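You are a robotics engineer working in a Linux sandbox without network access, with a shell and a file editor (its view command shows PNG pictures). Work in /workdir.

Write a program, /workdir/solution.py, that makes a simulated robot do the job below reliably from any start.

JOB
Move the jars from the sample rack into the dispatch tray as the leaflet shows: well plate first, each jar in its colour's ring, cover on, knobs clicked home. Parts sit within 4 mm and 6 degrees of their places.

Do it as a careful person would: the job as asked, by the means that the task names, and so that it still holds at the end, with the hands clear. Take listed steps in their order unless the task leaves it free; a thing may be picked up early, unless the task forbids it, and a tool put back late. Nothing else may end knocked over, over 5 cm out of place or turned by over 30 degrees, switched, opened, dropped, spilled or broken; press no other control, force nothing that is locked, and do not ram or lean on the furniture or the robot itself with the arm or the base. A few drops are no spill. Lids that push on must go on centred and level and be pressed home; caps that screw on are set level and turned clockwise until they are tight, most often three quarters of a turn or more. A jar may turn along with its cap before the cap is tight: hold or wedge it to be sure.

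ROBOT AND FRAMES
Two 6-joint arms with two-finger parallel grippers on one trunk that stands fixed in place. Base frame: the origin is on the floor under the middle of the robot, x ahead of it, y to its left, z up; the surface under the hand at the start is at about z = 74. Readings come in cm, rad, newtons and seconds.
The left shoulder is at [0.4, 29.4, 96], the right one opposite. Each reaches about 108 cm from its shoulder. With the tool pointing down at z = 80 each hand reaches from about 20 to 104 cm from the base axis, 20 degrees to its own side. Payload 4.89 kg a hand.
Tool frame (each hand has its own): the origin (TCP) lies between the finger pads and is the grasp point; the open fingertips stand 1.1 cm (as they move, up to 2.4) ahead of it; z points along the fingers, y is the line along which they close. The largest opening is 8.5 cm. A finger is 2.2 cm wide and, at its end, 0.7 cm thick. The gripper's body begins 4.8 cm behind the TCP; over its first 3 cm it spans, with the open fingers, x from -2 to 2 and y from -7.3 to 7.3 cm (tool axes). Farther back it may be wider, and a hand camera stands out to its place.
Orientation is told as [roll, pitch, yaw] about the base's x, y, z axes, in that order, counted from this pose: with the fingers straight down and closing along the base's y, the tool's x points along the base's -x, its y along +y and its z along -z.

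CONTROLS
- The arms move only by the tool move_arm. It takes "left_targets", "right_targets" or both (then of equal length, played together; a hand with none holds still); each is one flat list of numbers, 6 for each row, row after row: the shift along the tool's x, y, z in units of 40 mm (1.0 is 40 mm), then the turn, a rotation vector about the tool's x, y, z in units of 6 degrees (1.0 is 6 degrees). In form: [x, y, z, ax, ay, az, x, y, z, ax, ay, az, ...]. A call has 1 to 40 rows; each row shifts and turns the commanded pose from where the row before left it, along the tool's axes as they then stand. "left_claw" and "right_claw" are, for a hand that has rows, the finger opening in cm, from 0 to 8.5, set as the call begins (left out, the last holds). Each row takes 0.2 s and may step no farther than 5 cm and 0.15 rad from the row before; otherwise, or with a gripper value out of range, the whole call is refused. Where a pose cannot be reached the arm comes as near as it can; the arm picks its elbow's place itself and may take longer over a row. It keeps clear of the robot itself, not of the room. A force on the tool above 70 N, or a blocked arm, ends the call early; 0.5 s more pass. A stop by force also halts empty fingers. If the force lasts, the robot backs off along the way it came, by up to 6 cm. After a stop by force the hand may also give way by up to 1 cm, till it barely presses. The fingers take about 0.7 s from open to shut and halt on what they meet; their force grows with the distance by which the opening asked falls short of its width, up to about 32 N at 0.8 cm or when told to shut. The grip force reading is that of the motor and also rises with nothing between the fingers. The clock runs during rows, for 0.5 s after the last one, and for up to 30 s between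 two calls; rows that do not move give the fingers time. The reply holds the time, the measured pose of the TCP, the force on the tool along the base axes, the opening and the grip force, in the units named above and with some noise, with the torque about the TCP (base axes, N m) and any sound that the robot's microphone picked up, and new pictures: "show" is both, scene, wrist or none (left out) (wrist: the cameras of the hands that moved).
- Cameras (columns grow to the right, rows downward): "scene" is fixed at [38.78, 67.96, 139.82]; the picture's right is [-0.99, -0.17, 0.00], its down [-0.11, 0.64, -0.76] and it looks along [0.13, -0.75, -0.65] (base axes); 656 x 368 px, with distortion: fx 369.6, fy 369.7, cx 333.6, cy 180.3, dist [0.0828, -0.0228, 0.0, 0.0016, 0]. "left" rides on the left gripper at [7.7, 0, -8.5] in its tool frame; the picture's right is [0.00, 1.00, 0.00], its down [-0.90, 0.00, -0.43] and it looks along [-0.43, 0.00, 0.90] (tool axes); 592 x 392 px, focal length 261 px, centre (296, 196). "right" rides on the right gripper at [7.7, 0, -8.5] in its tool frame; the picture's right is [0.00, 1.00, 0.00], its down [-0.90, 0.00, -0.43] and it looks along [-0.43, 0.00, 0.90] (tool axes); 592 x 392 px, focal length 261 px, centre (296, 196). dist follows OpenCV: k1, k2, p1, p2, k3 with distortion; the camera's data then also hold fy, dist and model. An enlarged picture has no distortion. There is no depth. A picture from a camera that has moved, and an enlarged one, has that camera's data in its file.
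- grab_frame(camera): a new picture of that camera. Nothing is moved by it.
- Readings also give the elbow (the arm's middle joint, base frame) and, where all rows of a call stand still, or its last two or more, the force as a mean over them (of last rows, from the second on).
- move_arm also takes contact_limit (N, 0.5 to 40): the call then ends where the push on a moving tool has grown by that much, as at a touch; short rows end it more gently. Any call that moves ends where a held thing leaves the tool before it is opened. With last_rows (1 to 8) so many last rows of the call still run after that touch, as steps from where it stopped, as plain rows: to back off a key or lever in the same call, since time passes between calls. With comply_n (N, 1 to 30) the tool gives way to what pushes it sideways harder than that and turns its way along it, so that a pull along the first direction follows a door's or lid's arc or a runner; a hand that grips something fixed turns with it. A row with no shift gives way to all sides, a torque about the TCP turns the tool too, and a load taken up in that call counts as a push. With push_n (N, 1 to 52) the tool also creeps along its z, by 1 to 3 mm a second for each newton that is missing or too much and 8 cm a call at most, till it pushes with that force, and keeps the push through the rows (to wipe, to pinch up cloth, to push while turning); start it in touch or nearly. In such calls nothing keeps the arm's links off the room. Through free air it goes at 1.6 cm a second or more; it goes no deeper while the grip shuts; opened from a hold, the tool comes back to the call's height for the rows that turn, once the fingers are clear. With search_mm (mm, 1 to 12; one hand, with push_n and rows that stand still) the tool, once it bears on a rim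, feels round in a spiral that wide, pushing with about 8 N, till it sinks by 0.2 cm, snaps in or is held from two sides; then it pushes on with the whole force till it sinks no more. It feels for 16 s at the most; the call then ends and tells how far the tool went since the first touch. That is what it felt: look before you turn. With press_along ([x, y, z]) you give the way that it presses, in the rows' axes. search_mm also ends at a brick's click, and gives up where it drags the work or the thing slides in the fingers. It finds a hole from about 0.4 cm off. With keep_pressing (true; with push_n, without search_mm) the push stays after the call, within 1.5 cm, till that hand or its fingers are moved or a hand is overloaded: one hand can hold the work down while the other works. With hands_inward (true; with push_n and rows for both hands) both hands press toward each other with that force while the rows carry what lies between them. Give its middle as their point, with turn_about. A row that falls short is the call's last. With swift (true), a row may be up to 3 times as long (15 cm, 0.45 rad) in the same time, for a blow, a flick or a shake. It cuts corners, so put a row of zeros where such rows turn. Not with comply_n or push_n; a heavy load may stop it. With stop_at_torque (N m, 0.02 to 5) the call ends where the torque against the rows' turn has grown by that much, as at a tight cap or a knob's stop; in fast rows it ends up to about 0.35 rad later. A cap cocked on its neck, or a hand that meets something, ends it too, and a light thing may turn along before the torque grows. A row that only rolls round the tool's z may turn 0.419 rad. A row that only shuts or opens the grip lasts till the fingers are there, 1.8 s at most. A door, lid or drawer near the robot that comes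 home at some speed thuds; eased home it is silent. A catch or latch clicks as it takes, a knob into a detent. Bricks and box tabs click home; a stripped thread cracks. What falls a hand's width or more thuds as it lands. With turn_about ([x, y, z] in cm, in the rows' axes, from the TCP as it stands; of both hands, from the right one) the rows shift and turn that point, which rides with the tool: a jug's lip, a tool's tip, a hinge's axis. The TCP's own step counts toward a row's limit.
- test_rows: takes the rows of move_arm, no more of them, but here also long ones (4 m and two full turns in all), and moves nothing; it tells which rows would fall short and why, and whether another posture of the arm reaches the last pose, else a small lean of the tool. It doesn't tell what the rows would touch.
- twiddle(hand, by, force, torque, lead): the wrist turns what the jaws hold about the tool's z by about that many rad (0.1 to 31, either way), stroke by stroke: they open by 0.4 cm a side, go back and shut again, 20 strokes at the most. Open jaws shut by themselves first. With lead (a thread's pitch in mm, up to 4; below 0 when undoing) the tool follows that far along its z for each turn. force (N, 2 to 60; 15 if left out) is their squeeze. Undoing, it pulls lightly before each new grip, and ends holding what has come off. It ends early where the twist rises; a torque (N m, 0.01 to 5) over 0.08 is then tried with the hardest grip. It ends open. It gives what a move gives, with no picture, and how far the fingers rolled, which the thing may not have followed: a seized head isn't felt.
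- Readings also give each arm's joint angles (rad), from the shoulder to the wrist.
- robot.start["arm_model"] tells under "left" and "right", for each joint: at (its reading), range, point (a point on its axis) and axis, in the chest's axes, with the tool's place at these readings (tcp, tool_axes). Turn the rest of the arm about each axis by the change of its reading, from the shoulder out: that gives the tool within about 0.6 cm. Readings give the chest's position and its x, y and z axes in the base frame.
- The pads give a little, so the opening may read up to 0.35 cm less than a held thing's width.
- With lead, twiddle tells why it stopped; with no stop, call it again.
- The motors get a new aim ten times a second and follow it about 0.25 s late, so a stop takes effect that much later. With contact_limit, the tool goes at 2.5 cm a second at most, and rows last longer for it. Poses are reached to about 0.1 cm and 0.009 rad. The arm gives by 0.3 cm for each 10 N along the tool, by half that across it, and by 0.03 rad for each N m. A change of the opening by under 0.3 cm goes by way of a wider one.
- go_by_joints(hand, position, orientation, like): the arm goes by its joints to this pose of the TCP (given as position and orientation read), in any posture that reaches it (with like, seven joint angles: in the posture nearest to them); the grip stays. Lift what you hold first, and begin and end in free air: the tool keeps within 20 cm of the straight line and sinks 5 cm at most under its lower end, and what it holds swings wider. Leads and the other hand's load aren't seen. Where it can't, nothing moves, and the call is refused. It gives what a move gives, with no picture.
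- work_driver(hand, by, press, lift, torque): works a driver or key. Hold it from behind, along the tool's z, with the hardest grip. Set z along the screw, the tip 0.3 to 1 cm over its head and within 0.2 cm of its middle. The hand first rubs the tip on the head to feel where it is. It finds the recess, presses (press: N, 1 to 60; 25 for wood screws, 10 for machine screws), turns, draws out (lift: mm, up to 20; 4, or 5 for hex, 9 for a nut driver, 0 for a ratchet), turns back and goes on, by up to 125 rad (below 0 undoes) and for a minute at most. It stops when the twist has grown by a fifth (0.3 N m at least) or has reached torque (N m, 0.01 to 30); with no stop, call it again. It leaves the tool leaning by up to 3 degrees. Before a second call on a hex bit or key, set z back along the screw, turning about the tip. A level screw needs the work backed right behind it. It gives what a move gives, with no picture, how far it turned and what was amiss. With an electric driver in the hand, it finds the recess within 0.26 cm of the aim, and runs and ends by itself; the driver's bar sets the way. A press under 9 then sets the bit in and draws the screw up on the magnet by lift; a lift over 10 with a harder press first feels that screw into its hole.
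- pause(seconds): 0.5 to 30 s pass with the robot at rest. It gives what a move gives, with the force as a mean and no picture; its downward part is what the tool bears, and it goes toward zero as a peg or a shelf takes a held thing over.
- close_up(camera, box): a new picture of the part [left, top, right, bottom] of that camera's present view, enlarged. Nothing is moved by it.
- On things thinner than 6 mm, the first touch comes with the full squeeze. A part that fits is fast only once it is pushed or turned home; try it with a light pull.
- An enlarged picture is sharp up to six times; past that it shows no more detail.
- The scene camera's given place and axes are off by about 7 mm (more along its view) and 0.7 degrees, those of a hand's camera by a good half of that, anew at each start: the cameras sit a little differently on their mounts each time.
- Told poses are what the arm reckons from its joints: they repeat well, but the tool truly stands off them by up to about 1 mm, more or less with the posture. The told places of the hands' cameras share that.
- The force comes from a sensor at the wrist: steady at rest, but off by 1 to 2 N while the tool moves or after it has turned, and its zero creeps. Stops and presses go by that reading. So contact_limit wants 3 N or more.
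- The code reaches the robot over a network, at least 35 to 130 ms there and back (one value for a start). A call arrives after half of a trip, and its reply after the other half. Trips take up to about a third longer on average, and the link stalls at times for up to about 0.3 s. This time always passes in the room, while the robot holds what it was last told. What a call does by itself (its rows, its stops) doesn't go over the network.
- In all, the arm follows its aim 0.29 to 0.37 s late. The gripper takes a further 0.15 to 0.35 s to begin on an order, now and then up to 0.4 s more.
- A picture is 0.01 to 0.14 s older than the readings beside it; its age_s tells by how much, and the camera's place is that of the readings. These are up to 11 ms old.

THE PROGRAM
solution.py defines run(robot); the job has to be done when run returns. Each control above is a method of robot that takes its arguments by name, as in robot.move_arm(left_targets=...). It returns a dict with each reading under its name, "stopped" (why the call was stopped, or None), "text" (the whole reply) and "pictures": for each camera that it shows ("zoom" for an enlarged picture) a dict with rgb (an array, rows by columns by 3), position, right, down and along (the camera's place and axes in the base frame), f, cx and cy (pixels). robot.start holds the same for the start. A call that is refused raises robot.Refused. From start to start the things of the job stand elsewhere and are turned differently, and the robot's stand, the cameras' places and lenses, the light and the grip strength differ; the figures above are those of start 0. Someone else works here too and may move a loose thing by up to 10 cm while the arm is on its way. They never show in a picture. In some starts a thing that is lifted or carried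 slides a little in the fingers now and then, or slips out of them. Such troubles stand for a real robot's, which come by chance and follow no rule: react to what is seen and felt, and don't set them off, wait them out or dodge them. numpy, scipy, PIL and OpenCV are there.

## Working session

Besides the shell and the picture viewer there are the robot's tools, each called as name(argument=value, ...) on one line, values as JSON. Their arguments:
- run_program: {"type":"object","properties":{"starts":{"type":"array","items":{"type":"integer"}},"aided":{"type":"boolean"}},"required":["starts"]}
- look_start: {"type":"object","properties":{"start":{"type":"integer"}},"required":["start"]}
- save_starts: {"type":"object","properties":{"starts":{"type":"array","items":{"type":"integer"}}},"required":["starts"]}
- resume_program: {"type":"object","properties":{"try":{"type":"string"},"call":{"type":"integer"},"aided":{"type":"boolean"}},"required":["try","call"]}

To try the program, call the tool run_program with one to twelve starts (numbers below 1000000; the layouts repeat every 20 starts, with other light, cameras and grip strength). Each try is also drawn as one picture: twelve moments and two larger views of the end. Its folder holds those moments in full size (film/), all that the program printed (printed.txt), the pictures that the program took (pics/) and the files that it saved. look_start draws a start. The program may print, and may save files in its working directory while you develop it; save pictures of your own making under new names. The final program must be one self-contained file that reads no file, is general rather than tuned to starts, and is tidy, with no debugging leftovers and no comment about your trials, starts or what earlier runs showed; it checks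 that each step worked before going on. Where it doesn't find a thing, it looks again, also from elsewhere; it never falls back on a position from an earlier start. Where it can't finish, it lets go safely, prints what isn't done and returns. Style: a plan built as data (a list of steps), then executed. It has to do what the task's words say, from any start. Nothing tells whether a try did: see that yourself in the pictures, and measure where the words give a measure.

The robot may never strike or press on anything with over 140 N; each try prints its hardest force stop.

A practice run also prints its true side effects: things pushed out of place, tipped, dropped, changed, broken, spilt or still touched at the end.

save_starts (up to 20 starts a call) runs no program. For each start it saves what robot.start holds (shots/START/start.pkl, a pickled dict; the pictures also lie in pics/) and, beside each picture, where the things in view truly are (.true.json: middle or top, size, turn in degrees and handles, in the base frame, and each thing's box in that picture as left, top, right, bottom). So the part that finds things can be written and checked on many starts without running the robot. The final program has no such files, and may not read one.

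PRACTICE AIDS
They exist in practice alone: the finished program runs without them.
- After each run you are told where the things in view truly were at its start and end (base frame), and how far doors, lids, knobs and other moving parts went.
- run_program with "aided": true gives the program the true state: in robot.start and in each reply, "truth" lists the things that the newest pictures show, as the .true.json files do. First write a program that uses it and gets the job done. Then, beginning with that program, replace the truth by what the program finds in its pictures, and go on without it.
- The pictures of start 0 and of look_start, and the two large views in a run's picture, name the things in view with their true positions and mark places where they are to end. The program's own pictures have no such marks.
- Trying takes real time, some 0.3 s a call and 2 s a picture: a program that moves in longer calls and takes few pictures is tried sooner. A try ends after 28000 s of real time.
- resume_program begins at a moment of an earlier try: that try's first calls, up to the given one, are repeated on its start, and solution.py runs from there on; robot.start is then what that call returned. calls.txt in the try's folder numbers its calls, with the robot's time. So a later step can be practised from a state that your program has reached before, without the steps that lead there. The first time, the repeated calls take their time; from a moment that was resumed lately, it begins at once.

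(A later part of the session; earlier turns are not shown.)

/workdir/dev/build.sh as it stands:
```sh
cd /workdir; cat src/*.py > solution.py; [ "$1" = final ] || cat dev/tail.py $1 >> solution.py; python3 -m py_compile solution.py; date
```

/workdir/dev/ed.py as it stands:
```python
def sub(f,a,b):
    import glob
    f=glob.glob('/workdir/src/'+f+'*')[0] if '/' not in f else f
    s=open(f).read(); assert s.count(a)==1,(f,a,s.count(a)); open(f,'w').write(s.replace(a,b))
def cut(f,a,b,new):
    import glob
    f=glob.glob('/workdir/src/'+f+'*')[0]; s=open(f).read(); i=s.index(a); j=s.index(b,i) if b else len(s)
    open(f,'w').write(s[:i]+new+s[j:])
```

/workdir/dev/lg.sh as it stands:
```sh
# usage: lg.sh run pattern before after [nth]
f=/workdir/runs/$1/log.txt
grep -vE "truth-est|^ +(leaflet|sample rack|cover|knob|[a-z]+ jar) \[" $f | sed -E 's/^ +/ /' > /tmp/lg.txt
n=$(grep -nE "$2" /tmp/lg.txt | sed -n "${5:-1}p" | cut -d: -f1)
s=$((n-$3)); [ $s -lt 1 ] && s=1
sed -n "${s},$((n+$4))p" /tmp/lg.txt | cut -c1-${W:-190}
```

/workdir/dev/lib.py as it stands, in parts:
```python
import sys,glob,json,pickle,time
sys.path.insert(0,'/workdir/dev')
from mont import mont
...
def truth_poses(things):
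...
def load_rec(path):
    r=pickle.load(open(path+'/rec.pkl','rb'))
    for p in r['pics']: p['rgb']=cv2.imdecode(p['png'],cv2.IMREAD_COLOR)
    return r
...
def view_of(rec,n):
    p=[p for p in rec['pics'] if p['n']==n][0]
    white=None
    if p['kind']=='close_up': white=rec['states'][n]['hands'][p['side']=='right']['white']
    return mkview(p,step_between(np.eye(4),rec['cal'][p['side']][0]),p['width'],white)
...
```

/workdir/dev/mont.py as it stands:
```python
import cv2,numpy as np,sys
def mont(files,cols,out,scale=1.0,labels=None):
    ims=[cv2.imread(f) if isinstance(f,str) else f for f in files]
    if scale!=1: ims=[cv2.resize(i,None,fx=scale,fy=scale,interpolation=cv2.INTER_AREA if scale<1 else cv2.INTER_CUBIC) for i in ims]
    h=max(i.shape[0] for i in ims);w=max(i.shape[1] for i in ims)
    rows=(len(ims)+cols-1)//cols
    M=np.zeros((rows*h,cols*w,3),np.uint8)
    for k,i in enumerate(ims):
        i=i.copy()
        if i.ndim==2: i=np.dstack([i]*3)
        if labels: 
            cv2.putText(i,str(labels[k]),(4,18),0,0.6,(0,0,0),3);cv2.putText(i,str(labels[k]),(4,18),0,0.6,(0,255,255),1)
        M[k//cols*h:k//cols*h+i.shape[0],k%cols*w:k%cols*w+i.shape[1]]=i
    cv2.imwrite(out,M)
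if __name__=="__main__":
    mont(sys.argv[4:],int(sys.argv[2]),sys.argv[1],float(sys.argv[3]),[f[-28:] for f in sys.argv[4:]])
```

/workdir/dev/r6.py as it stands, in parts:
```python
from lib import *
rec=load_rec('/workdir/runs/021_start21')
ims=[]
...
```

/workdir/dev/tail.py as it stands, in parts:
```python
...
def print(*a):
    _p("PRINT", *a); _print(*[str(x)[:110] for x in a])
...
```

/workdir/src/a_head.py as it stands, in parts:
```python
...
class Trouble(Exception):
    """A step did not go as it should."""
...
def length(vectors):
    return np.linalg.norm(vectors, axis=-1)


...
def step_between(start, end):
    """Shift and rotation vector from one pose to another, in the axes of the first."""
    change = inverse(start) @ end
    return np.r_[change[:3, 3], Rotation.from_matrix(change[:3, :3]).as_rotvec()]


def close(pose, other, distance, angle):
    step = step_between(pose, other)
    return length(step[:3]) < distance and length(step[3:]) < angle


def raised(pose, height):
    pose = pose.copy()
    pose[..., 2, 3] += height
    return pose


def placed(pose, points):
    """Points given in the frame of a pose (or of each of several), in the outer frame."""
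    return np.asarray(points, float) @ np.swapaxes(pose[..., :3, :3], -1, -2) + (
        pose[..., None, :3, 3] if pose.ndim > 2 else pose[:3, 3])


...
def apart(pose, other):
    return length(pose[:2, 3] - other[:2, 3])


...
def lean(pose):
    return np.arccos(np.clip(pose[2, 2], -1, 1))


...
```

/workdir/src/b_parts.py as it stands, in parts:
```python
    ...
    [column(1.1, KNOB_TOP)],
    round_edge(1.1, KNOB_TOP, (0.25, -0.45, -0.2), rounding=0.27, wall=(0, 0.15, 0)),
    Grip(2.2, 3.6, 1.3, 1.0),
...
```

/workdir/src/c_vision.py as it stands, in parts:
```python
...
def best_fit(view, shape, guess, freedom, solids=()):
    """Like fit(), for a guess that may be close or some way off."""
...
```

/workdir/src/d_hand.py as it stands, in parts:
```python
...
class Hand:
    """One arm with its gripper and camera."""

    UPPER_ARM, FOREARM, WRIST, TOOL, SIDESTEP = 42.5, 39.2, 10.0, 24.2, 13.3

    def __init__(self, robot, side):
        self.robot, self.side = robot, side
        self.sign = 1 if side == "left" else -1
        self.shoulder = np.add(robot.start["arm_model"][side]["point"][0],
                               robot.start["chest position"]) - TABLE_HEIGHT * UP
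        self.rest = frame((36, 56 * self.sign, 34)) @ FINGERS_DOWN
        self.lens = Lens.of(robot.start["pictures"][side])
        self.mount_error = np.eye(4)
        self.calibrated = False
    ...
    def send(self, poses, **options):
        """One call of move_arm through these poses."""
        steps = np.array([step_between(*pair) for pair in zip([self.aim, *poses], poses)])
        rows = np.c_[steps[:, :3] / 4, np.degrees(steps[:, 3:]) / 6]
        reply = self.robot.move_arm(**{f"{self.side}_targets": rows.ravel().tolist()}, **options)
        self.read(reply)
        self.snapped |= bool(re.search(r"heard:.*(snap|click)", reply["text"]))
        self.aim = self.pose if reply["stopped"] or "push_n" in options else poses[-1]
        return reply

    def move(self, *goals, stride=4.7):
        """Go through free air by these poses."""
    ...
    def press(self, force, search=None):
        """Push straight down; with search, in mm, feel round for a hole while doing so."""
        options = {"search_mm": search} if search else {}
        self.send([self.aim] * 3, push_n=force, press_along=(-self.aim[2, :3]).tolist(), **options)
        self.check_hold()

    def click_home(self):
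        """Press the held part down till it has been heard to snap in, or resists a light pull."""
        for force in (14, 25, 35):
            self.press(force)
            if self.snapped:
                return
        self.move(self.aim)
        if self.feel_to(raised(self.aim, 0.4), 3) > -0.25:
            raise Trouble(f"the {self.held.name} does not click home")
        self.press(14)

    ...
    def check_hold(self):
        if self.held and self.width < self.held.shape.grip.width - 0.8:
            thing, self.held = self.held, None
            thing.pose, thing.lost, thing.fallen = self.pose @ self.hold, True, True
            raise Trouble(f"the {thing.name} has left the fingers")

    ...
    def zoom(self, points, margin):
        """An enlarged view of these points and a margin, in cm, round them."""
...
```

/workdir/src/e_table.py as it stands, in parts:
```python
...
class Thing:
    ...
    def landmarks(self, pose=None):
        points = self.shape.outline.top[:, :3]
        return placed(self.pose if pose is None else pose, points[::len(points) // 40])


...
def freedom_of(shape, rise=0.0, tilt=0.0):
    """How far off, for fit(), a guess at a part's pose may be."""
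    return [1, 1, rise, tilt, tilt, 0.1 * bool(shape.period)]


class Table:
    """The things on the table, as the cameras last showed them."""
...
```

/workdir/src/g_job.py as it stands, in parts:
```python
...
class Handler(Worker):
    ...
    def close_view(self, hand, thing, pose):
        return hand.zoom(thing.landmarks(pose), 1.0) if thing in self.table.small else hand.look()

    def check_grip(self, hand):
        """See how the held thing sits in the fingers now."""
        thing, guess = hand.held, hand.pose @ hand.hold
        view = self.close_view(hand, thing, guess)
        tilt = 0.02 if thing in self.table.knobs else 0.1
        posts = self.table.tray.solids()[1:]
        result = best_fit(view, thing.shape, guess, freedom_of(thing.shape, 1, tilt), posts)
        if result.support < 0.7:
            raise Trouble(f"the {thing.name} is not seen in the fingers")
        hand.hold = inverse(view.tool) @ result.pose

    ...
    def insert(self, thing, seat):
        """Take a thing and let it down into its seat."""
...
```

View /workdir/view/a.png

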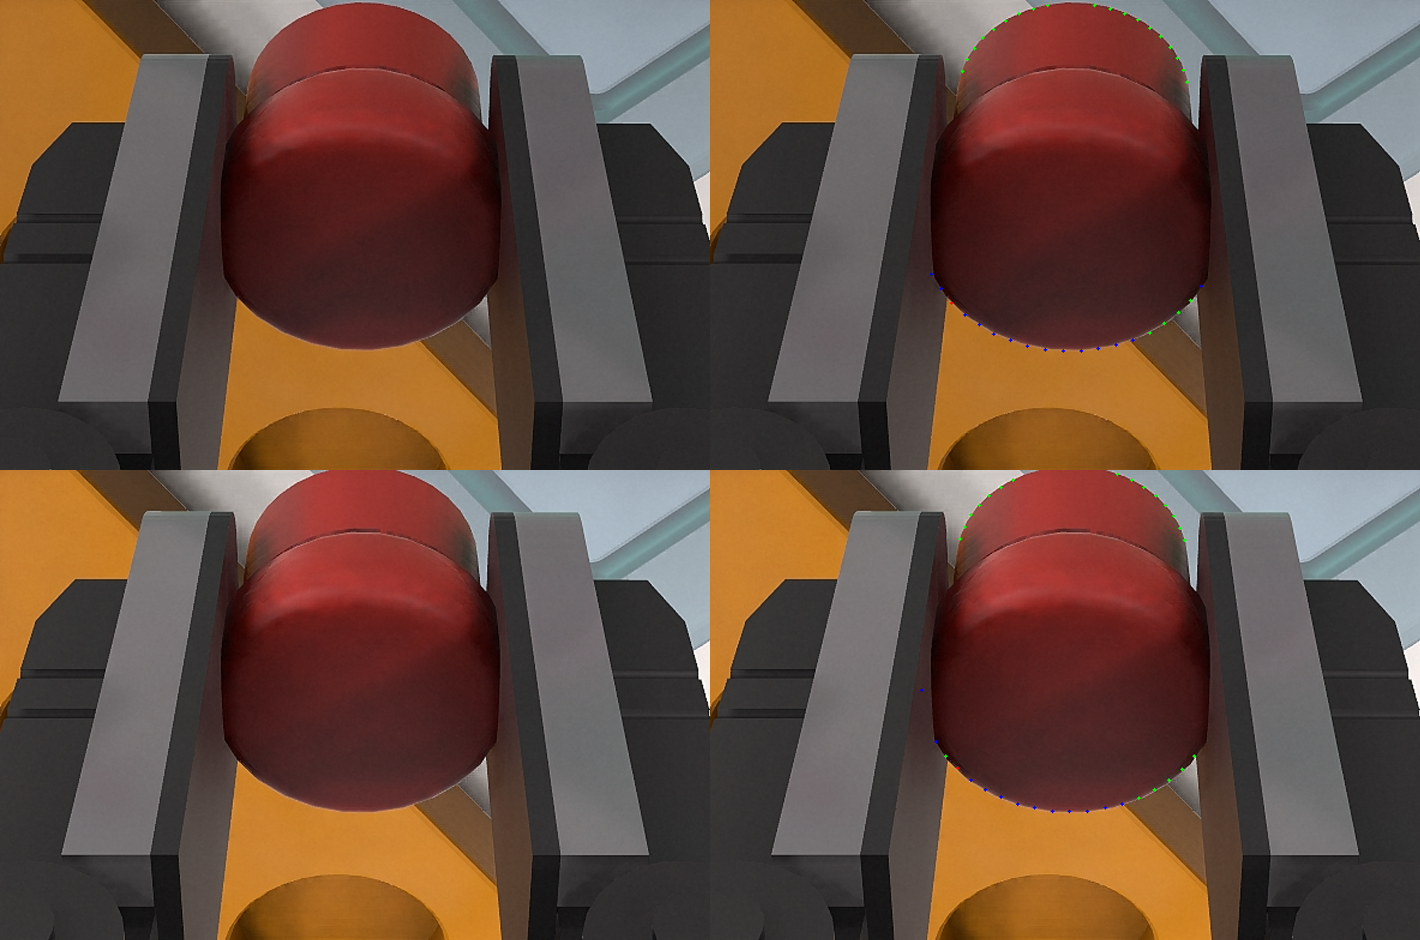

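```bash
cd /workdir && for r in 021_start29 021_start32; do grep -E "^ *#" runs/$r/log.txt | sed -E 's/^ +//' | grep -A2 -B1 "push_n" | cut -c1-150; echo; done; grep -n "push_n" runs/021_start29/log.txt | head -3 | cut -c1-700
```

```text
#39 t111.0 left 18 {'contact_limit': 6} [41.44, 13.49, 82.2] [0.002, 0.003, 2.393] F [-0.1, 0.2, -3.6] w 4.56 21.9 STOP stopped in row 7 (left hand): 
#40 t132.1 left 3 {'push_n': 8, 'search_mm': 4} [41.46, 13.48, 76.97] [0.001, 0.003, 2.396] F [0.4, 0.3, 3.9] w 4.56 21.9  ['the left tool went since 
#42 t134.4 left 2 {'left_claw': 6.5} [41.44, 13.48, 76.98] [0.001, 0.002, 2.396] F [0.0, 0.4, -0.4] w 6.55 0.1  
#43 t136.5 left 7  [41.48, 13.53, 81.77] [0.002, 0.002, 2.386] F [-0.2, 0.3, -0.7] w 6.55 0.1  
--
#222 t471.2 left 6 {'contact_limit': 6} [41.52, 13.25, 83.53] [-0.002, -0.005, -1.562] F [-0.7, -0.4, -2.6] w 7.0 22.0 STOP stopped in row 4 (left han
#223 t489.3 left 3 {'push_n': 8, 'search_mm': 4} [41.44, 13.29, 82.15] [0.004, -0.004, -1.565] F [0.8, -1.8, 3.4] w 7.0 22.1  ['the left tool went sin
#225 t492.3 left 2 {'left_claw': 8.5} [41.44, 13.29, 82.15] [0.005, -0.004, -1.565] F [0.3, 0.0, -0.5] w 8.52 0.1  
#226 t494.4 left 7  [41.33, 13.37, 86.89] [0.002, 0.002, -1.558] F [0.1, 0.4, -0.8] w 8.52 0.1  
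--
#242 t521.5 left 6 {'contact_limit': 6} [53.7, 13.53, 83.88] [0.002, -0.002, -0.07] F [0.3, -0.3, 1.0] w 2.16 21.6 STOP stopped in row 4 (left hand): 
#243 t525.0 left 3 {'push_n': 8, 'search_mm': 4} [53.48, 13.57, 83.0] [-0.004, 0.0, -0.07] F [0.1, 0.0, 0.3] w 2.16 21.7 STOP stopped in row 3 (left h
#244 t526.3 left 3 {'push_n': 14} [53.48, 13.57, 83.0] [-0.003, -0.002, -0.068] F [-3.5, 1.8, 14.8] w 2.16 22.1  
#245 t528.2 left 2 {'left_claw': 3.6} [53.48, 13.57, 83.0] [-0.003, -0.002, -0.068] F [0.1, 0.0, -0.1] w 3.64 0.0  
#246 t530.3 left 7  [53.48, 13.57, 87.39] [-0.003, -0.002, -0.068] F [0.4, -0.1, -0.9] w 3.6 0.0  
--
#259 t549.3 left 6 {'contact_limit': 6} [30.02, 13.26, 84.0] [0.0, 0.005, -0.075] F [0.0, -0.1, 0.9] w 2.16 22.2 STOP stopped in row 4 (left hand): th
#260 t554.9 left 3 {'push_n': 8, 'search_mm': 4} [29.87, 13.24, 83.24] [-0.005, 0.008, -0.075] F [-1.0, 1.3, 3.1] w 2.16 21.5 STOP stopped in row 3 (l
#262 t556.7 left 3 {'push_n': 14} [29.84, 13.28, 83.09] [-0.003, 0.008, -0.075] F [-3.5, 3.5, 13.9] w 2.16 21.7  ['heard: snap']
#263 t559.1 left 2 {'left_claw': 3.6} [29.82, 13.28, 83.09] [-0.003, 0.008, -0.075] F [-0.1, 0.2, -0.3] w 3.64 0.0  
#264 t561.2 left 7  [29.88, 13.32, 87.65] [-0.003, 0.008, -0.075] F [-0.3, 0.1, -0.7] w 3.64 0.1  

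#218 t415.1 left 6 {'contact_limit': 6} [68.86, 23.89, 83.44] [0.002, 0.005, -0.021] F [0.4, 0.1, -1.6] w 6.99 23.7 STOP stopped in row 4 (left hand):
#219 t433.2 left 3 {'push_n': 8, 'search_mm': 4} [68.86, 23.88, 82.13] [0.0, 0.004, 0.0] F [-2.1, -2.7, 7.1] w 6.99 23.6  ['the left tool went since t
#221 t435.5 left 2 {'left_claw': 8.5} [68.87, 23.89, 82.14] [0.0, 0.004, 0.0] F [0.0, 0.3, -0.2] w 8.51 0.1  
#222 t437.6 left 7  [68.81, 24.05, 86.82] [0.0, 0.003, -0.009] F [-0.2, 0.1, -0.5] w 8.51 0.1  
--
#238 t466.2 left 5 {'contact_limit': 6} [68.96, 35.47, 83.85] [-0.007, 0.003, -1.494] F [0.5, 0.2, 1.7] w 2.15 24.1 STOP stopped in row 3 (left hand):
#239 t469.6 left 3 {'push_n': 8, 'search_mm': 4} [68.8, 35.6, 82.98] [-0.003, 0.014, -1.496] F [-0.3, 0.0, 1.3] w 2.15 23.7 STOP stopped in row 3 (lef
#240 t470.8 left 3 {'push_n': 14} [68.81, 35.6, 82.97] [-0.003, 0.014, -1.494] F [-3.2, -0.1, 13.7] w 2.15 23.6  
#241 t472.7 left 2 {'left_claw': 3.6} [68.8, 35.6, 82.97] [-0.005, 0.014, -1.496] F [0.6, -0.1, 0.4] w 3.59 0.2  
#242 t474.8 left 7  [68.82, 35.61, 87.31] [-0.005, 0.014, -1.494] F [0.4, 0.0, -0.2] w 3.59 0.0  
--
#255 t493.7 left 5 {'contact_limit': 6} [68.57, 11.93, 83.23] [-0.002, -0.005, -1.588] F [-0.1, 0.8, 0.6] w 2.15 23.8 STOP stopped in row 5 (left hand
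#257 t495.3 left 3 {'push_n': 14} [68.56, 11.94, 83.11] [0.0, -0.005, -1.588] F [-3.4, 1.5, 12.7] w 2.15 23.9  ['heard: snap']
#258 t497.4 left 2 {'left_claw': 3.6} [68.55, 11.94, 83.1] [0.0, -0.005, -1.588] F [0.5, -0.3, -0.4] w 3.59 0.1  
#259 t499.4 left 7  [68.61, 11.88, 87.49] [0.0, -0.005, -1.588] F [0.1, -0.2, -0.9] w 3.59 0.0  

106:    #40 t132.1 left 3 {'push_n': 8, 'search_mm': 4} [41.46, 13.48, 76.97] [0.001, 0.003, 2.396] F [0.4, 0.3, 3.9] w 4.56 21.9  ['the left tool went since the first touch: [-0.02, 0.03, -0.16]']
706:    #223 t489.3 left 3 {'push_n': 8, 'search_mm': 4} [41.44, 13.29, 82.15] [0.004, -0.004, -1.565] F [0.8, -1.8, 3.4] w 7.0 22.1  ['the left tool went since the first touch: [-0.11, 0.01, -0.16]']
858:    #243 t525.0 left 3 {'push_n': 8, 'search_mm': 4} [53.48, 13.57, 83.0] [-0.004, 0.0, -0.07] F [0.1, 0.0, 0.3] w 2.16 21.7 STOP stopped in row 3 (left hand): it sank and bears again, or is held from two sides ['the left tool went since the first touch: [-0.22, 0.04, -0.85]', 'heard: snap']
```

```bash
cd /workdir && python3 - <<'EOF'
import sys; sys.path.insert(0,'/workdir/dev')
from ed import *
sub('d_','''        self.send([self.aim] * 3, push_n=force, press_along=(-self.aim[2, :3]).tolist(), **options)
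        self.check_hold()
''','''        reply = self.send([self.aim] * 3, push_n=force, press_along=(-self.aim[2, :3]).tolist(), **options)
        if not reply["stopped"]:  # the arm has given way: take the push off again
            self.aim = raised(self.pose, -self.GIVE * reply[f"{self.side}_force"][2])
            self.send([self.pose])
        self.check_hold()
''')
sub('d_','''if reply["stopped"] or "push_n" in options else''','''if reply["stopped"] else''')
sub('d_','''42.5, 39.2, 10.0, 24.2, 13.3
''','''42.5, 39.2, 10.0, 24.2, 13.3
    GIVE = 0.042  # cm for each newton along the tool
''')
sub('d_','''        self.move(self.aim)
        if self.feel_to''','''        if self.feel_to''')
sub('b_','(0.25, -0.45, -0.2), rounding=0.27, wall=(0, 0.15, 0))','(0.12, -0.45, -0.08), rounding=0.27, wall=(0, 0.15, 0))')
sub('g_','''        if result.support < 0.7:
            raise Trouble(f"the {thing.name} is not seen in the fingers")''','''        if result.support < (0.4 if close(result.pose, guess, 0.25, 0.05) else 0.65):
            raise Trouble(f"the {thing.name} is not seen in the fingers")''')
sub('g_','hand.zoom(thing.landmarks(pose), 1.0) if','hand.zoom(thing.landmarks(pose), 1.4) if')
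EOF
cd dev; cat > k1.py <<'EOF'
"""replay knob/jar/plate/cover in-hand fits against truth"""
from lib import *
for run in sys.argv[2:]:
    rec=load_rec('/workdir/runs/'+run)
    for p in rec['pics']:
        if 'check_grip' in p['by'] and sys.argv[1] in p['held']:
            v=view_of(rec,p['n']); th=[t for t in Table().things if t.name==p['held']][0]
            guess=v.tool@p['hold']; out=[]
            tr=min([x for x in p['truth'] if p['held'].split()[0] in x['name']],key=lambda x:length(np.subtract(x['centre'],[0,0,74])-guess[:3,3]))
            c=np.subtract(tr['centre'],[0,0,74]); mid=[0,0,tr['size'][2]/2]
            for tilt in (0.02,0.1):
                r=best_fit(v,th.shape,guess,freedom_of(th.shape,1,tilt))
                out.append('sup %.2f err %s lean %.0f'%(r.support,((placed(r.pose,mid)-c)@v.tool[:3,:3]).round(2),np.degrees(lean(r.pose))))
            print(run,p['n'],'true tilt',tr['tilt'],'guess',((placed(guess,mid)-c)@v.tool[:3,:3]).round(2),' | '.join(out))
EOF
python3 k1.py knob 021_start21 021_start27 021_start29 021_start32
```

```text
021_start21 257 true tilt 1 guess [-0.22 -0.19  0.02] sup 0.92 err [-0.04 -0.17 -0.  ] lean 0 | sup 0.95 err [-0.05 -0.16  0.01] lean 1
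021_start21 274 true tilt 0 guess [-0.3  -0.05 -0.02] sup 0.95 err [-0.18 -0.02  0.01] lean 0 | sup 0.90 err [-0.2  -0.02  0.03] lean 1
021_start21 289 true tilt 0 guess [-0.39  0.02  0.04] sup 0.85 err [-0.22  0.03  0.08] lean 0 | sup 0.85 err [-0.24  0.03  0.1 ] lean 1
021_start21 304 true tilt 0 guess [-0.32 -0.05  0.04] sup 0.90 err [-0.17 -0.03  0.05] lean 0 | sup 0.90 err [-0.2  -0.03  0.08] lean 1
021_start21 319 true tilt 0 guess [-0.38  0.    0.03] sup 0.95 err [-0.24  0.03  0.05] lean 0 | sup 0.95 err [-0.27  0.03  0.08] lean 2
021_start27 237 true tilt 0 guess [-0.05 -0.01 -0.05] sup 1.00 err [-0.04 -0.02 -0.02] lean 0 | sup 1.00 err [-0.04 -0.02 -0.02] lean 0
021_start27 240 true tilt 0 guess [-0.02 -0.05 -0.03] sup 1.00 err [-0.02 -0.05 -0.03] lean 0 | sup 1.00 err [-0.03 -0.05 -0.02] lean 0
021_start27 254 true tilt 9 guess [0.   0.07 0.09] sup 0.85 err [-0.04 -0.04  0.07] lean 1 | sup 0.90 err [-0.01  0.    0.04] lean 7
021_start27 257 true tilt 8 guess [-0.02 -0.07  0.08] sup 0.91 err [-0.48 -0.01  0.56] lean 0 | sup 0.93 err [ 0.01 -0.02  0.06] lean 6
021_start29 240 true tilt 0 guess [-0.15 -0.02  0.04] sup 0.97 err [-0.18 -0.01  0.03] lean 0 | sup 0.97 err [-0.18 -0.01  0.03] lean 0
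021_start29 257 true tilt 0 guess [-0.26  0.03  0.07] sup 1.00 err [-0.13  0.05  0.05] lean 0 | sup 1.00 err [-0.14  0.05  0.05] lean 1
021_start29 261 true tilt 7 guess [-0.21 -0.02  0.07] sup 0.97 err [-0.1  -0.01 -0.02] lean 0 | sup 1.00 err [-0.14 -0.01  0.02] lean 3
021_start32 236 true tilt 0 guess [-0.23  0.02  0.02] sup 0.90 err [-0.1   0.02 -0.04] lean 0 | sup 0.88 err [-0.1   0.02 -0.04] lean 0
021_start32 253 true tilt 0 guess [-0.16  0.07 -0.05] sup 0.95 err [-0.16  0.07  0.03] lean 0 | sup 0.95 err [-0.17  0.07  0.03] lean 1
021_start32 256 true tilt 0 guess [-0.09  0.07 -0.01] sup 0.95 err [-0.08  0.06 -0.03] lean 0 | sup 0.95 err [-0.09  0.06 -0.02] lean 0
```

```bash
cd /workdir && W=200 bash dev/lg.sh 021_start21 "has left the fingers" 12 150 | grep -v "^ fit" | head -60
```

```text
 > line_up (left)
 #34 t103.3 left 28  [66.71, 26.88, 85.7] [-0.002, -0.004, 0.854] F [-0.8, 1.4, -2.8] w 4.56 36.0  
 TRUE well plate [66.8, 26.9, 83.3] yaw -87.0 tilt 0 in tool [-0.06 -0.05  2.4 ]
 TRUE sample rack [71.5, 0.0, 74.8] yaw 0.0 tilt 0 in tool [ 17.16 -21.25  10.87]
 > check_grip (left)
 bestfit view#36 Fit([66.85 26.81 8.57 | r0.2 p0.0 y-87.1] sup 1.00 shown 0.75 doubt 0.010) moved [ 0.042  0.156 -0.654  0.002 -0.001  0.003]
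 hold [0.023 0.031 3.078] [ 0.  0. -1.] width 4.56
 < line_up  -> [63.44 23.03 3.78 | r0.0 p0.0 y48.7]
 #37 t105.7 left 6  [63.43, 23.05, 85.24] [0.0, 0.004, 0.847] F [-0.7, 1.2, 0.5] w 3.52 0.2 STOP stopped in row 6 (left hand): the held thing left the tool 
 TRUE well plate [63.8, 22.9, 81.8] yaw -87.0 tilt 10 in tool [-0.15 -0.38  3.44]
! insert the well plate has left the fingers
PRINT While trying to set the well plate into the tray: the well plate has left the fingers.
> locate_tray (left)
 > look_at (left,dispatch tray)
 #38 t108.5 left 9  [65.06, 23.8, 91.58] [-0.003, -0.004, 0.326] F [-0.9, 1.7, -0.8] w 3.52 0.0  
 TRUE well plate [63.6, 23.2, 80.9] yaw -87.0 tilt 43 in tool [ 1.62 -0.07 10.67]
 < look_at  -> view#39
 bestfit view#39 Fit([63.36 23.08 0.00 | r-0.0 p-0.0 y-87.3] sup 0.76 shown 1.00 doubt 0.036) moved [-0.045 -0.034  0.     0.    -0.     0.001]
< locate_tray  -> view#39
> insert (well plate)
 > fetch (well plate)
 > retrieve (well plate)
 > find_leaning (well plate)
 > look_at (left,well plate,(38,32),())
 #40 t111.4 left 6  [63.29, 22.86, 98.87] [-0.003, -0.004, 0.326] F [-0.6, 1.3, -1.0] w 3.52 0.0  
 < look_at  -> view#41
 bestfit view#41 Fit([63.25 23.10 6.35 | r-42.9 p-0.0 y-87.3] sup 0.96 shown 1.00 doubt 0.048) moved [ 0.001 -0.006  0.003 -0.    -0.    -0.   ]
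 bestfit view#41 Fit([63.25 23.10 6.35 | r-42.9 p-0.0 y-87.3] sup 0.96 shown 1.00 doubt 0.048) moved [-0.051 -0.087 -0.311 -0.183  0.016  0.029]
 bestfit view#41 Fit([66.00 23.28 5.22 | r73.3 p-0.5 y-87.5] sup 0.42 shown 1.00 doubt 0.111) moved [ 0.013  0.186  0.126  0.007 -0.005  0.01 ]
 bestfit view#41 Fit([63.26 23.10 6.35 | r-42.9 p-0.0 y-87.3] sup 0.96 shown 1.00 doubt 0.048) moved [ 0.385 -2.355  1.946 -0.292  0.049  0.078]
 bestfit view#41 Fit([63.25 23.10 6.35 | r-42.9 p-0.1 y-87.3] sup 0.96 shown 1.00 doubt 0.048) moved [-0.141 -0.198 -0.167 -0.19   0.073  0.108]
 < grasp_for (left,well plate) -> ([64.90 23.18 8.12 | r33.8 p28.2 y57.5],2.39)
 > pick (left,well plate)
 #42 t115.3 left 2 {'left_claw': 6.5} [63.3, 22.86, 98.86] [0.005, 0.0, 0.327] F [-1.0, 1.4, -0.3] w 6.53 0.0  
 > approach (left,well plate)
 < grasp_for (left,well plate) -> ([64.90 23.18 8.12 | r33.8 p28.2 y57.5],2.39)
 #43 t119.0 left 14  [64.91, 23.21, 86.28] [0.592, 0.489, 1.002] F [-1.0, 1.1, 2.2] w 6.53 0.0  
 bestfit view#44 Fit([63.26 23.13 6.35 | r-42.9 p0.1 y-87.4] sup 1.00 shown 0.89 doubt 0.015) moved [-0.03   0.011  0.    -0.001  0.002  0.001]
 < grasp_for (left,well plate) -> ([64.91 23.20 8.12 | r33.9 p28.1 y57.5],1.13)
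 #45 t121.2 left 5  [66.32, 23.32, 83.65] [0.592, 0.489, 1.002] F [-0.7, 0.4, 1.7] w 6.53 0.0  
 < approach  -> [64.91 23.20 8.12 | r33.9 p28.1 y57.5]
 #46 t123.2 left 6 {'contact_limit': 5} [64.88, 23.21, 82.12] [0.59, 0.489, 1.002] F [-0.5, 0.2, 0.2] w 6.53 0.1  
 #48 t125.1 left 2 {'left_claw': 3.5} [64.86, 23.24, 82.18] [0.593, 0.489, 1.002] F [-2.3, 1.4, 2.5] w 4.56 36.1  
 #49 t126.9 left 5  [64.89, 23.24, 84.6] [0.59, 0.489, 1.0] F [-0.3, 1.1, -2.9] w 4.56 36.2  
 TRUE well plate [63.7, 23.2, 83.3] yaw -87.0 tilt 42 in tool [-0.01 -0.    1.76]
 < fetch  -> left
 > line_up (left)
 #50 t131.5 left 15  [66.72, 26.85, 85.57] [0.004, 0.0, 0.848] F [-0.1, 0.9, -4.7] w 4.56 35.1  
 TRUE well plate [66.7, 26.9, 83.4] yaw -88.0 tilt 0 in tool [-0.02  0.04  2.17]
 > check_grip (left)
 bestfit view#52 Fit([66.82 26.78 8.66 | r0.1 p0.1 y-87.5] sup 1.00 shown 0.74 doubt 0.010) moved [ 0.063  0.117 -0.503  0.005  0.001  0.   ]
 hold [0.024 0.03  2.873] [ 0.002  0.004 -1.   ] width 4.56
 < line_up  -> [63.45 23.05 3.57 | r0.2 p0.1 y48.7]
 #53 t133.9 left 6  [63.4, 23.08, 84.68] [0.004, 0.0, 0.848] F [0.0, 0.1, -4.5] w 4.56 35.6  
 TRUE well plate [63.5, 23.1, 82.5] yaw -88.0 tilt 0 in tool [-0.08 -0.07  2.18]
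 #54 t138.3 left 18 {'contact_limit': 6} [63.41, 23.09, 77.61] [0.004, 0.002, 0.848] F [0.4, 0.3, -3.4] w 4.56 35.3 STOP stopped in row 18 (left hand): the force on the tool changed by as much as was 
 TRUE well plate [63.4, 23.1, 75.4] yaw -88.0 tilt 0 in tool [-0.01  0.01  2.21]
 > check_grip (left)
 TRUE well plate [63.5, 23.1, 75.4] yaw -88.0 tilt 0 in tool 
 bestfit view#55 Fit([63.53 23.03 0.67 | r0.1 p-0.1 y-87.5] sup 1.00 shown 0.77 doubt 0.010) moved [ 0.071  0.167 -0.063  0.001 -0.002 -0.001]
```

```bash
cd /workdir && for r in runs/01[126]_* runs/021_*; do echo -n "$(basename $r): "; grep -E "TRUE well plate.*in tool \[" $r/log.txt | sed -E 's/.*in tool \[ *[-0-9.]+ +[-0-9.]+ +([-0-9.]+) *\]/\1/' | awk '$1<4 && $1>1' | head -6| tr '\n' ' '; echo -n " | cover: ";  grep -E "TRUE jar cover.*in tool \[" $r/log.txt | sed -E 's/.*in tool \[ *[-0-9.]+ +[-0-9.]+ +([-0-9.]+) *\]/\1/' | awk '$1<3 && $1>0' | head -5 | tr '\n' ' '; grep -m1 -E "w 4.5[0-9] [0-9.]+" -o $r/log.txt; done
```

```text
011_start3: 1.73 1.68 1.75 1.69 1.75 1.72  | cover: w 4.56 38.6
011_start4: 1.74 1.75 1.78 1.74 1.71 1.76  | cover: w 4.55 38.8
011_start5: 1.71 1.69 1.75 1.64 1.71 1.67  | cover: w 4.57 36.5
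011_start6: 1.77 1.76 1.82 1.77 1.78 1.74  | cover: w 4.56 25.3
012_start10: 1.8 1.8 1.79 1.83 1.79 1.8  | cover: 1.08 1.01 1.04 1.05 2.07 w 4.56 28.6
012_start8: 1.77 1.74 1.72 1.76 1.8 1.69  | cover: 1.07 1.1 1.07 1.09 1.08 w 4.55 44.4
016_start1: 1.68 1.68 1.69 1.72 1.7  | cover: w 4.54 20.9
016_start12: 1.76 1.8 1.7 1.68 1.64 1.74  | cover: w 4.55 32.9
016_start2: 1.7 1.67 1.76 1.7 1.67 1.71  | cover: w 4.56 21.8
016_start20: 1.73 1.73 1.68 1.7 1.77  | cover: w 4.55 23.6
016_start7:  | cover: 016_start9:  | cover: 021_start21: 1.76 1.78 2.4 3.44 1.76 2.17  | cover: 1.09 1.09 1.11 1.07 1.11 w 4.56 36.0
021_start27: 1.74 1.76 1.78 1.78 1.73 1.74  | cover: 1.17 1.16 1.22 1.15 w 4.56 34.9
021_start29: 1.76 1.7 1.72 1.73 1.71 1.7  | cover: 1.11 1.15 1.18 1.13 0.95 w 4.56 22.1
021_start32: 1.71 1.69 1.74 1.76 1.7  | cover: 1.03 1.07 1.06 1.04 0.93 w 4.55 23.5
```

```bash
cd /workdir/dev; cat > k2.py <<'EOF'
"""estimated vs true tray/post at each line_up; and where the held thing truly was before the touch"""
from lib import *
for run in sys.argv[1:]:
    rec=load_rec('/workdir/runs/'+run); print(run,{k:step_between(np.eye(4),v[0]).round(3).tolist() for k,v in rec['cal'].items()})
    for p in rec['pics']:
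        if 'check_grip' in p['by'] and 'line_up' in p['by']:
            est=dict((n,P) for n,P,l,k in p['things']); tr=truth_poses(p['truth'])
            v=view_of(rec,p['n']); st=rec['states'][p['n']]['hands'][p['side']=='right']
            held=v.tool@st['hold']; key={'well plate':'plate'}.get(p['held'],p['held'].split()[0])
            th=min(tr[key],key=lambda T:apart(T,held)); base='plate' if 'jar' in p['held'] else 'tray'
            eb=(est['well plate' if base=='plate' else 'dispatch tray']-tr[base][0])[:2,3]; eh=(held-th)[:2,3]
            print('  %-11s %s base err %s held err %s net %.2f'%(p['held'],p['side'][0],eb.round(2),eh.round(2),length(eb-eh)))
EOF
python3 k2.py 021_start21 021_start29 021_start32
```

```text
021_start21 {'left': [0.117, -0.419, 0.493, 0.004, 0.01, -0.007], 'right': [-0.193, -0.028, -0.117, 0.002, 0.001, -0.003]}
  well plate  l base err [ 0.1  -0.16] held err [ 0.05 -0.09] net 0.09
  well plate  l base err [ 0.1  -0.15] held err [ 0.12 -0.12] net 0.04
  red jar     l base err [ 0.1  -0.13] held err [ 0.14 -0.21] net 0.09
  orange jar  l base err [ 0.07 -0.12] held err [ 0.11 -0.1 ] net 0.04
  yellow jar  l base err [ 0.09 -0.1 ] held err [ 0.16 -0.1 ] net 0.07
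  green jar   r base err [-0.03 -0.05] held err [0.02 0.04] net 0.10
  blue jar    l base err [ 0.1  -0.06] held err [ 0.14 -0.07] net 0.04
  purple jar  r base err [-0.02 -0.01] held err [0.04 0.03] net 0.08
  pink jar    l base err [ 0.06 -0.09] held err [ 0.15 -0.14] net 0.11
  black jar   l base err [ 0.03 -0.1 ] held err [ 0.15 -0.09] net 0.12
  cover       l base err [ 0.18 -0.13] held err [ 0.08 -0.11] net 0.10
  knob        l base err [ 0.05 -0.12] held err [ 0.13 -0.11] net 0.08
  knob        l base err [ 0.11 -0.12] held err [ 0.21 -0.22] net 0.14
  knob        l base err [ 0.1  -0.13] held err [ 0.32 -0.22] net 0.24
  knob        l base err [ 0.11 -0.13] held err [ 0.22 -0.24] net 0.16
  knob        l base err [ 0.11 -0.13] held err [ 0.3  -0.23] net 0.22
021_start29 {'left': [-0.082, -0.078, 0.23, 0.005, -0.004, -0.004], 'right': [0.317, 0.063, -0.127, -0.008, 0.0, -0.001]}
  well plate  l base err [ 0.11 -0.02] held err [ 0.15 -0.01] net 0.03
  red jar     r base err [0.15 0.02] held err [0.14 0.12] net 0.10
  orange jar  l base err [ 0.18 -0.  ] held err [ 0.19 -0.02] net 0.02
  yellow jar  l base err [ 0.2  -0.02] held err [ 0.18 -0.02] net 0.02
  green jar   l base err [ 0.11 -0.01] held err [0.15 0.02] net 0.05
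  blue jar    r base err [ 0.05 -0.  ] held err [0.03 0.08] net 0.08
  purple jar  l base err [0.12 0.02] held err [ 0.16 -0.02] net 0.05
  pink jar    l base err [ 0.13 -0.01] held err [ 0.19 -0.  ] net 0.05
  black jar   r base err [ 0.06 -0.01] held err [0.11 0.06] net 0.10
  cover       l base err [ 0.15 -0.05] held err [0.22 0.02] net 0.09
  knob        l base err [0.19 0.03] held err [ 0.17 -0.02] net 0.05
  knob        l base err [0.21 0.05] held err [0.13 0.04] net 0.09
021_start32 {'left': [-0.215, -0.138, -0.494, -0.001, 0.001, 0.005], 'right': [-0.275, 0.084, -0.023, -0.002, -0.002, -0.001]}
  well plate  l base err [ 0.03 -0.15] held err [ 0.11 -0.12] net 0.08
  red jar     l base err [ 0.06 -0.13] held err [ 0.08 -0.2 ] net 0.07
  orange jar  l base err [ 0.07 -0.13] held err [ 0.14 -0.11] net 0.07
  yellow jar  l base err [ 0.06 -0.13] held err [ 0.05 -0.1 ] net 0.04
  green jar   l base err [ 0.06 -0.13] held err [ 0.06 -0.12] net 0.01
  blue jar    l base err [ 0.08 -0.13] held err [ 0.13 -0.1 ] net 0.06
  purple jar  l base err [ 0.06 -0.14] held err [ 0.07 -0.03] net 0.11
  pink jar    l base err [ 0.09 -0.13] held err [ 0.12 -0.03] net 0.10
  black jar   r base err [ 0.08 -0.11] held err [ 0.05 -0.07] net 0.04
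  cover       l base err [ 0.12 -0.14] held err [ 0.13 -0.05] net 0.09
  knob        l base err [ 0.04 -0.13] held err [ 0.03 -0.1 ] net 0.04
  knob        l base err [ 0.05 -0.13] held err [ 0.08 -0.13] net 0.03
```

```bash
cd /workdir && python3 - <<'EOF'
import sys; sys.path.insert(0,'/workdir/dev')
from ed import *
sub('g_','''        tilt = 0.02 if thing in self.table.knobs else 0.1
''','')
sub('g_','freedom_of(thing.shape, 1, tilt), posts)','freedom_of(thing.shape, 1, 0.1), posts)')
EOF
bash dev/build.sh; df -h /workdir | tail -1; du -sh runs
```

```text
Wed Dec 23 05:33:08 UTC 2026
/dev/vda        252G  3.0G   79G   4% /
1.3G	runs
```

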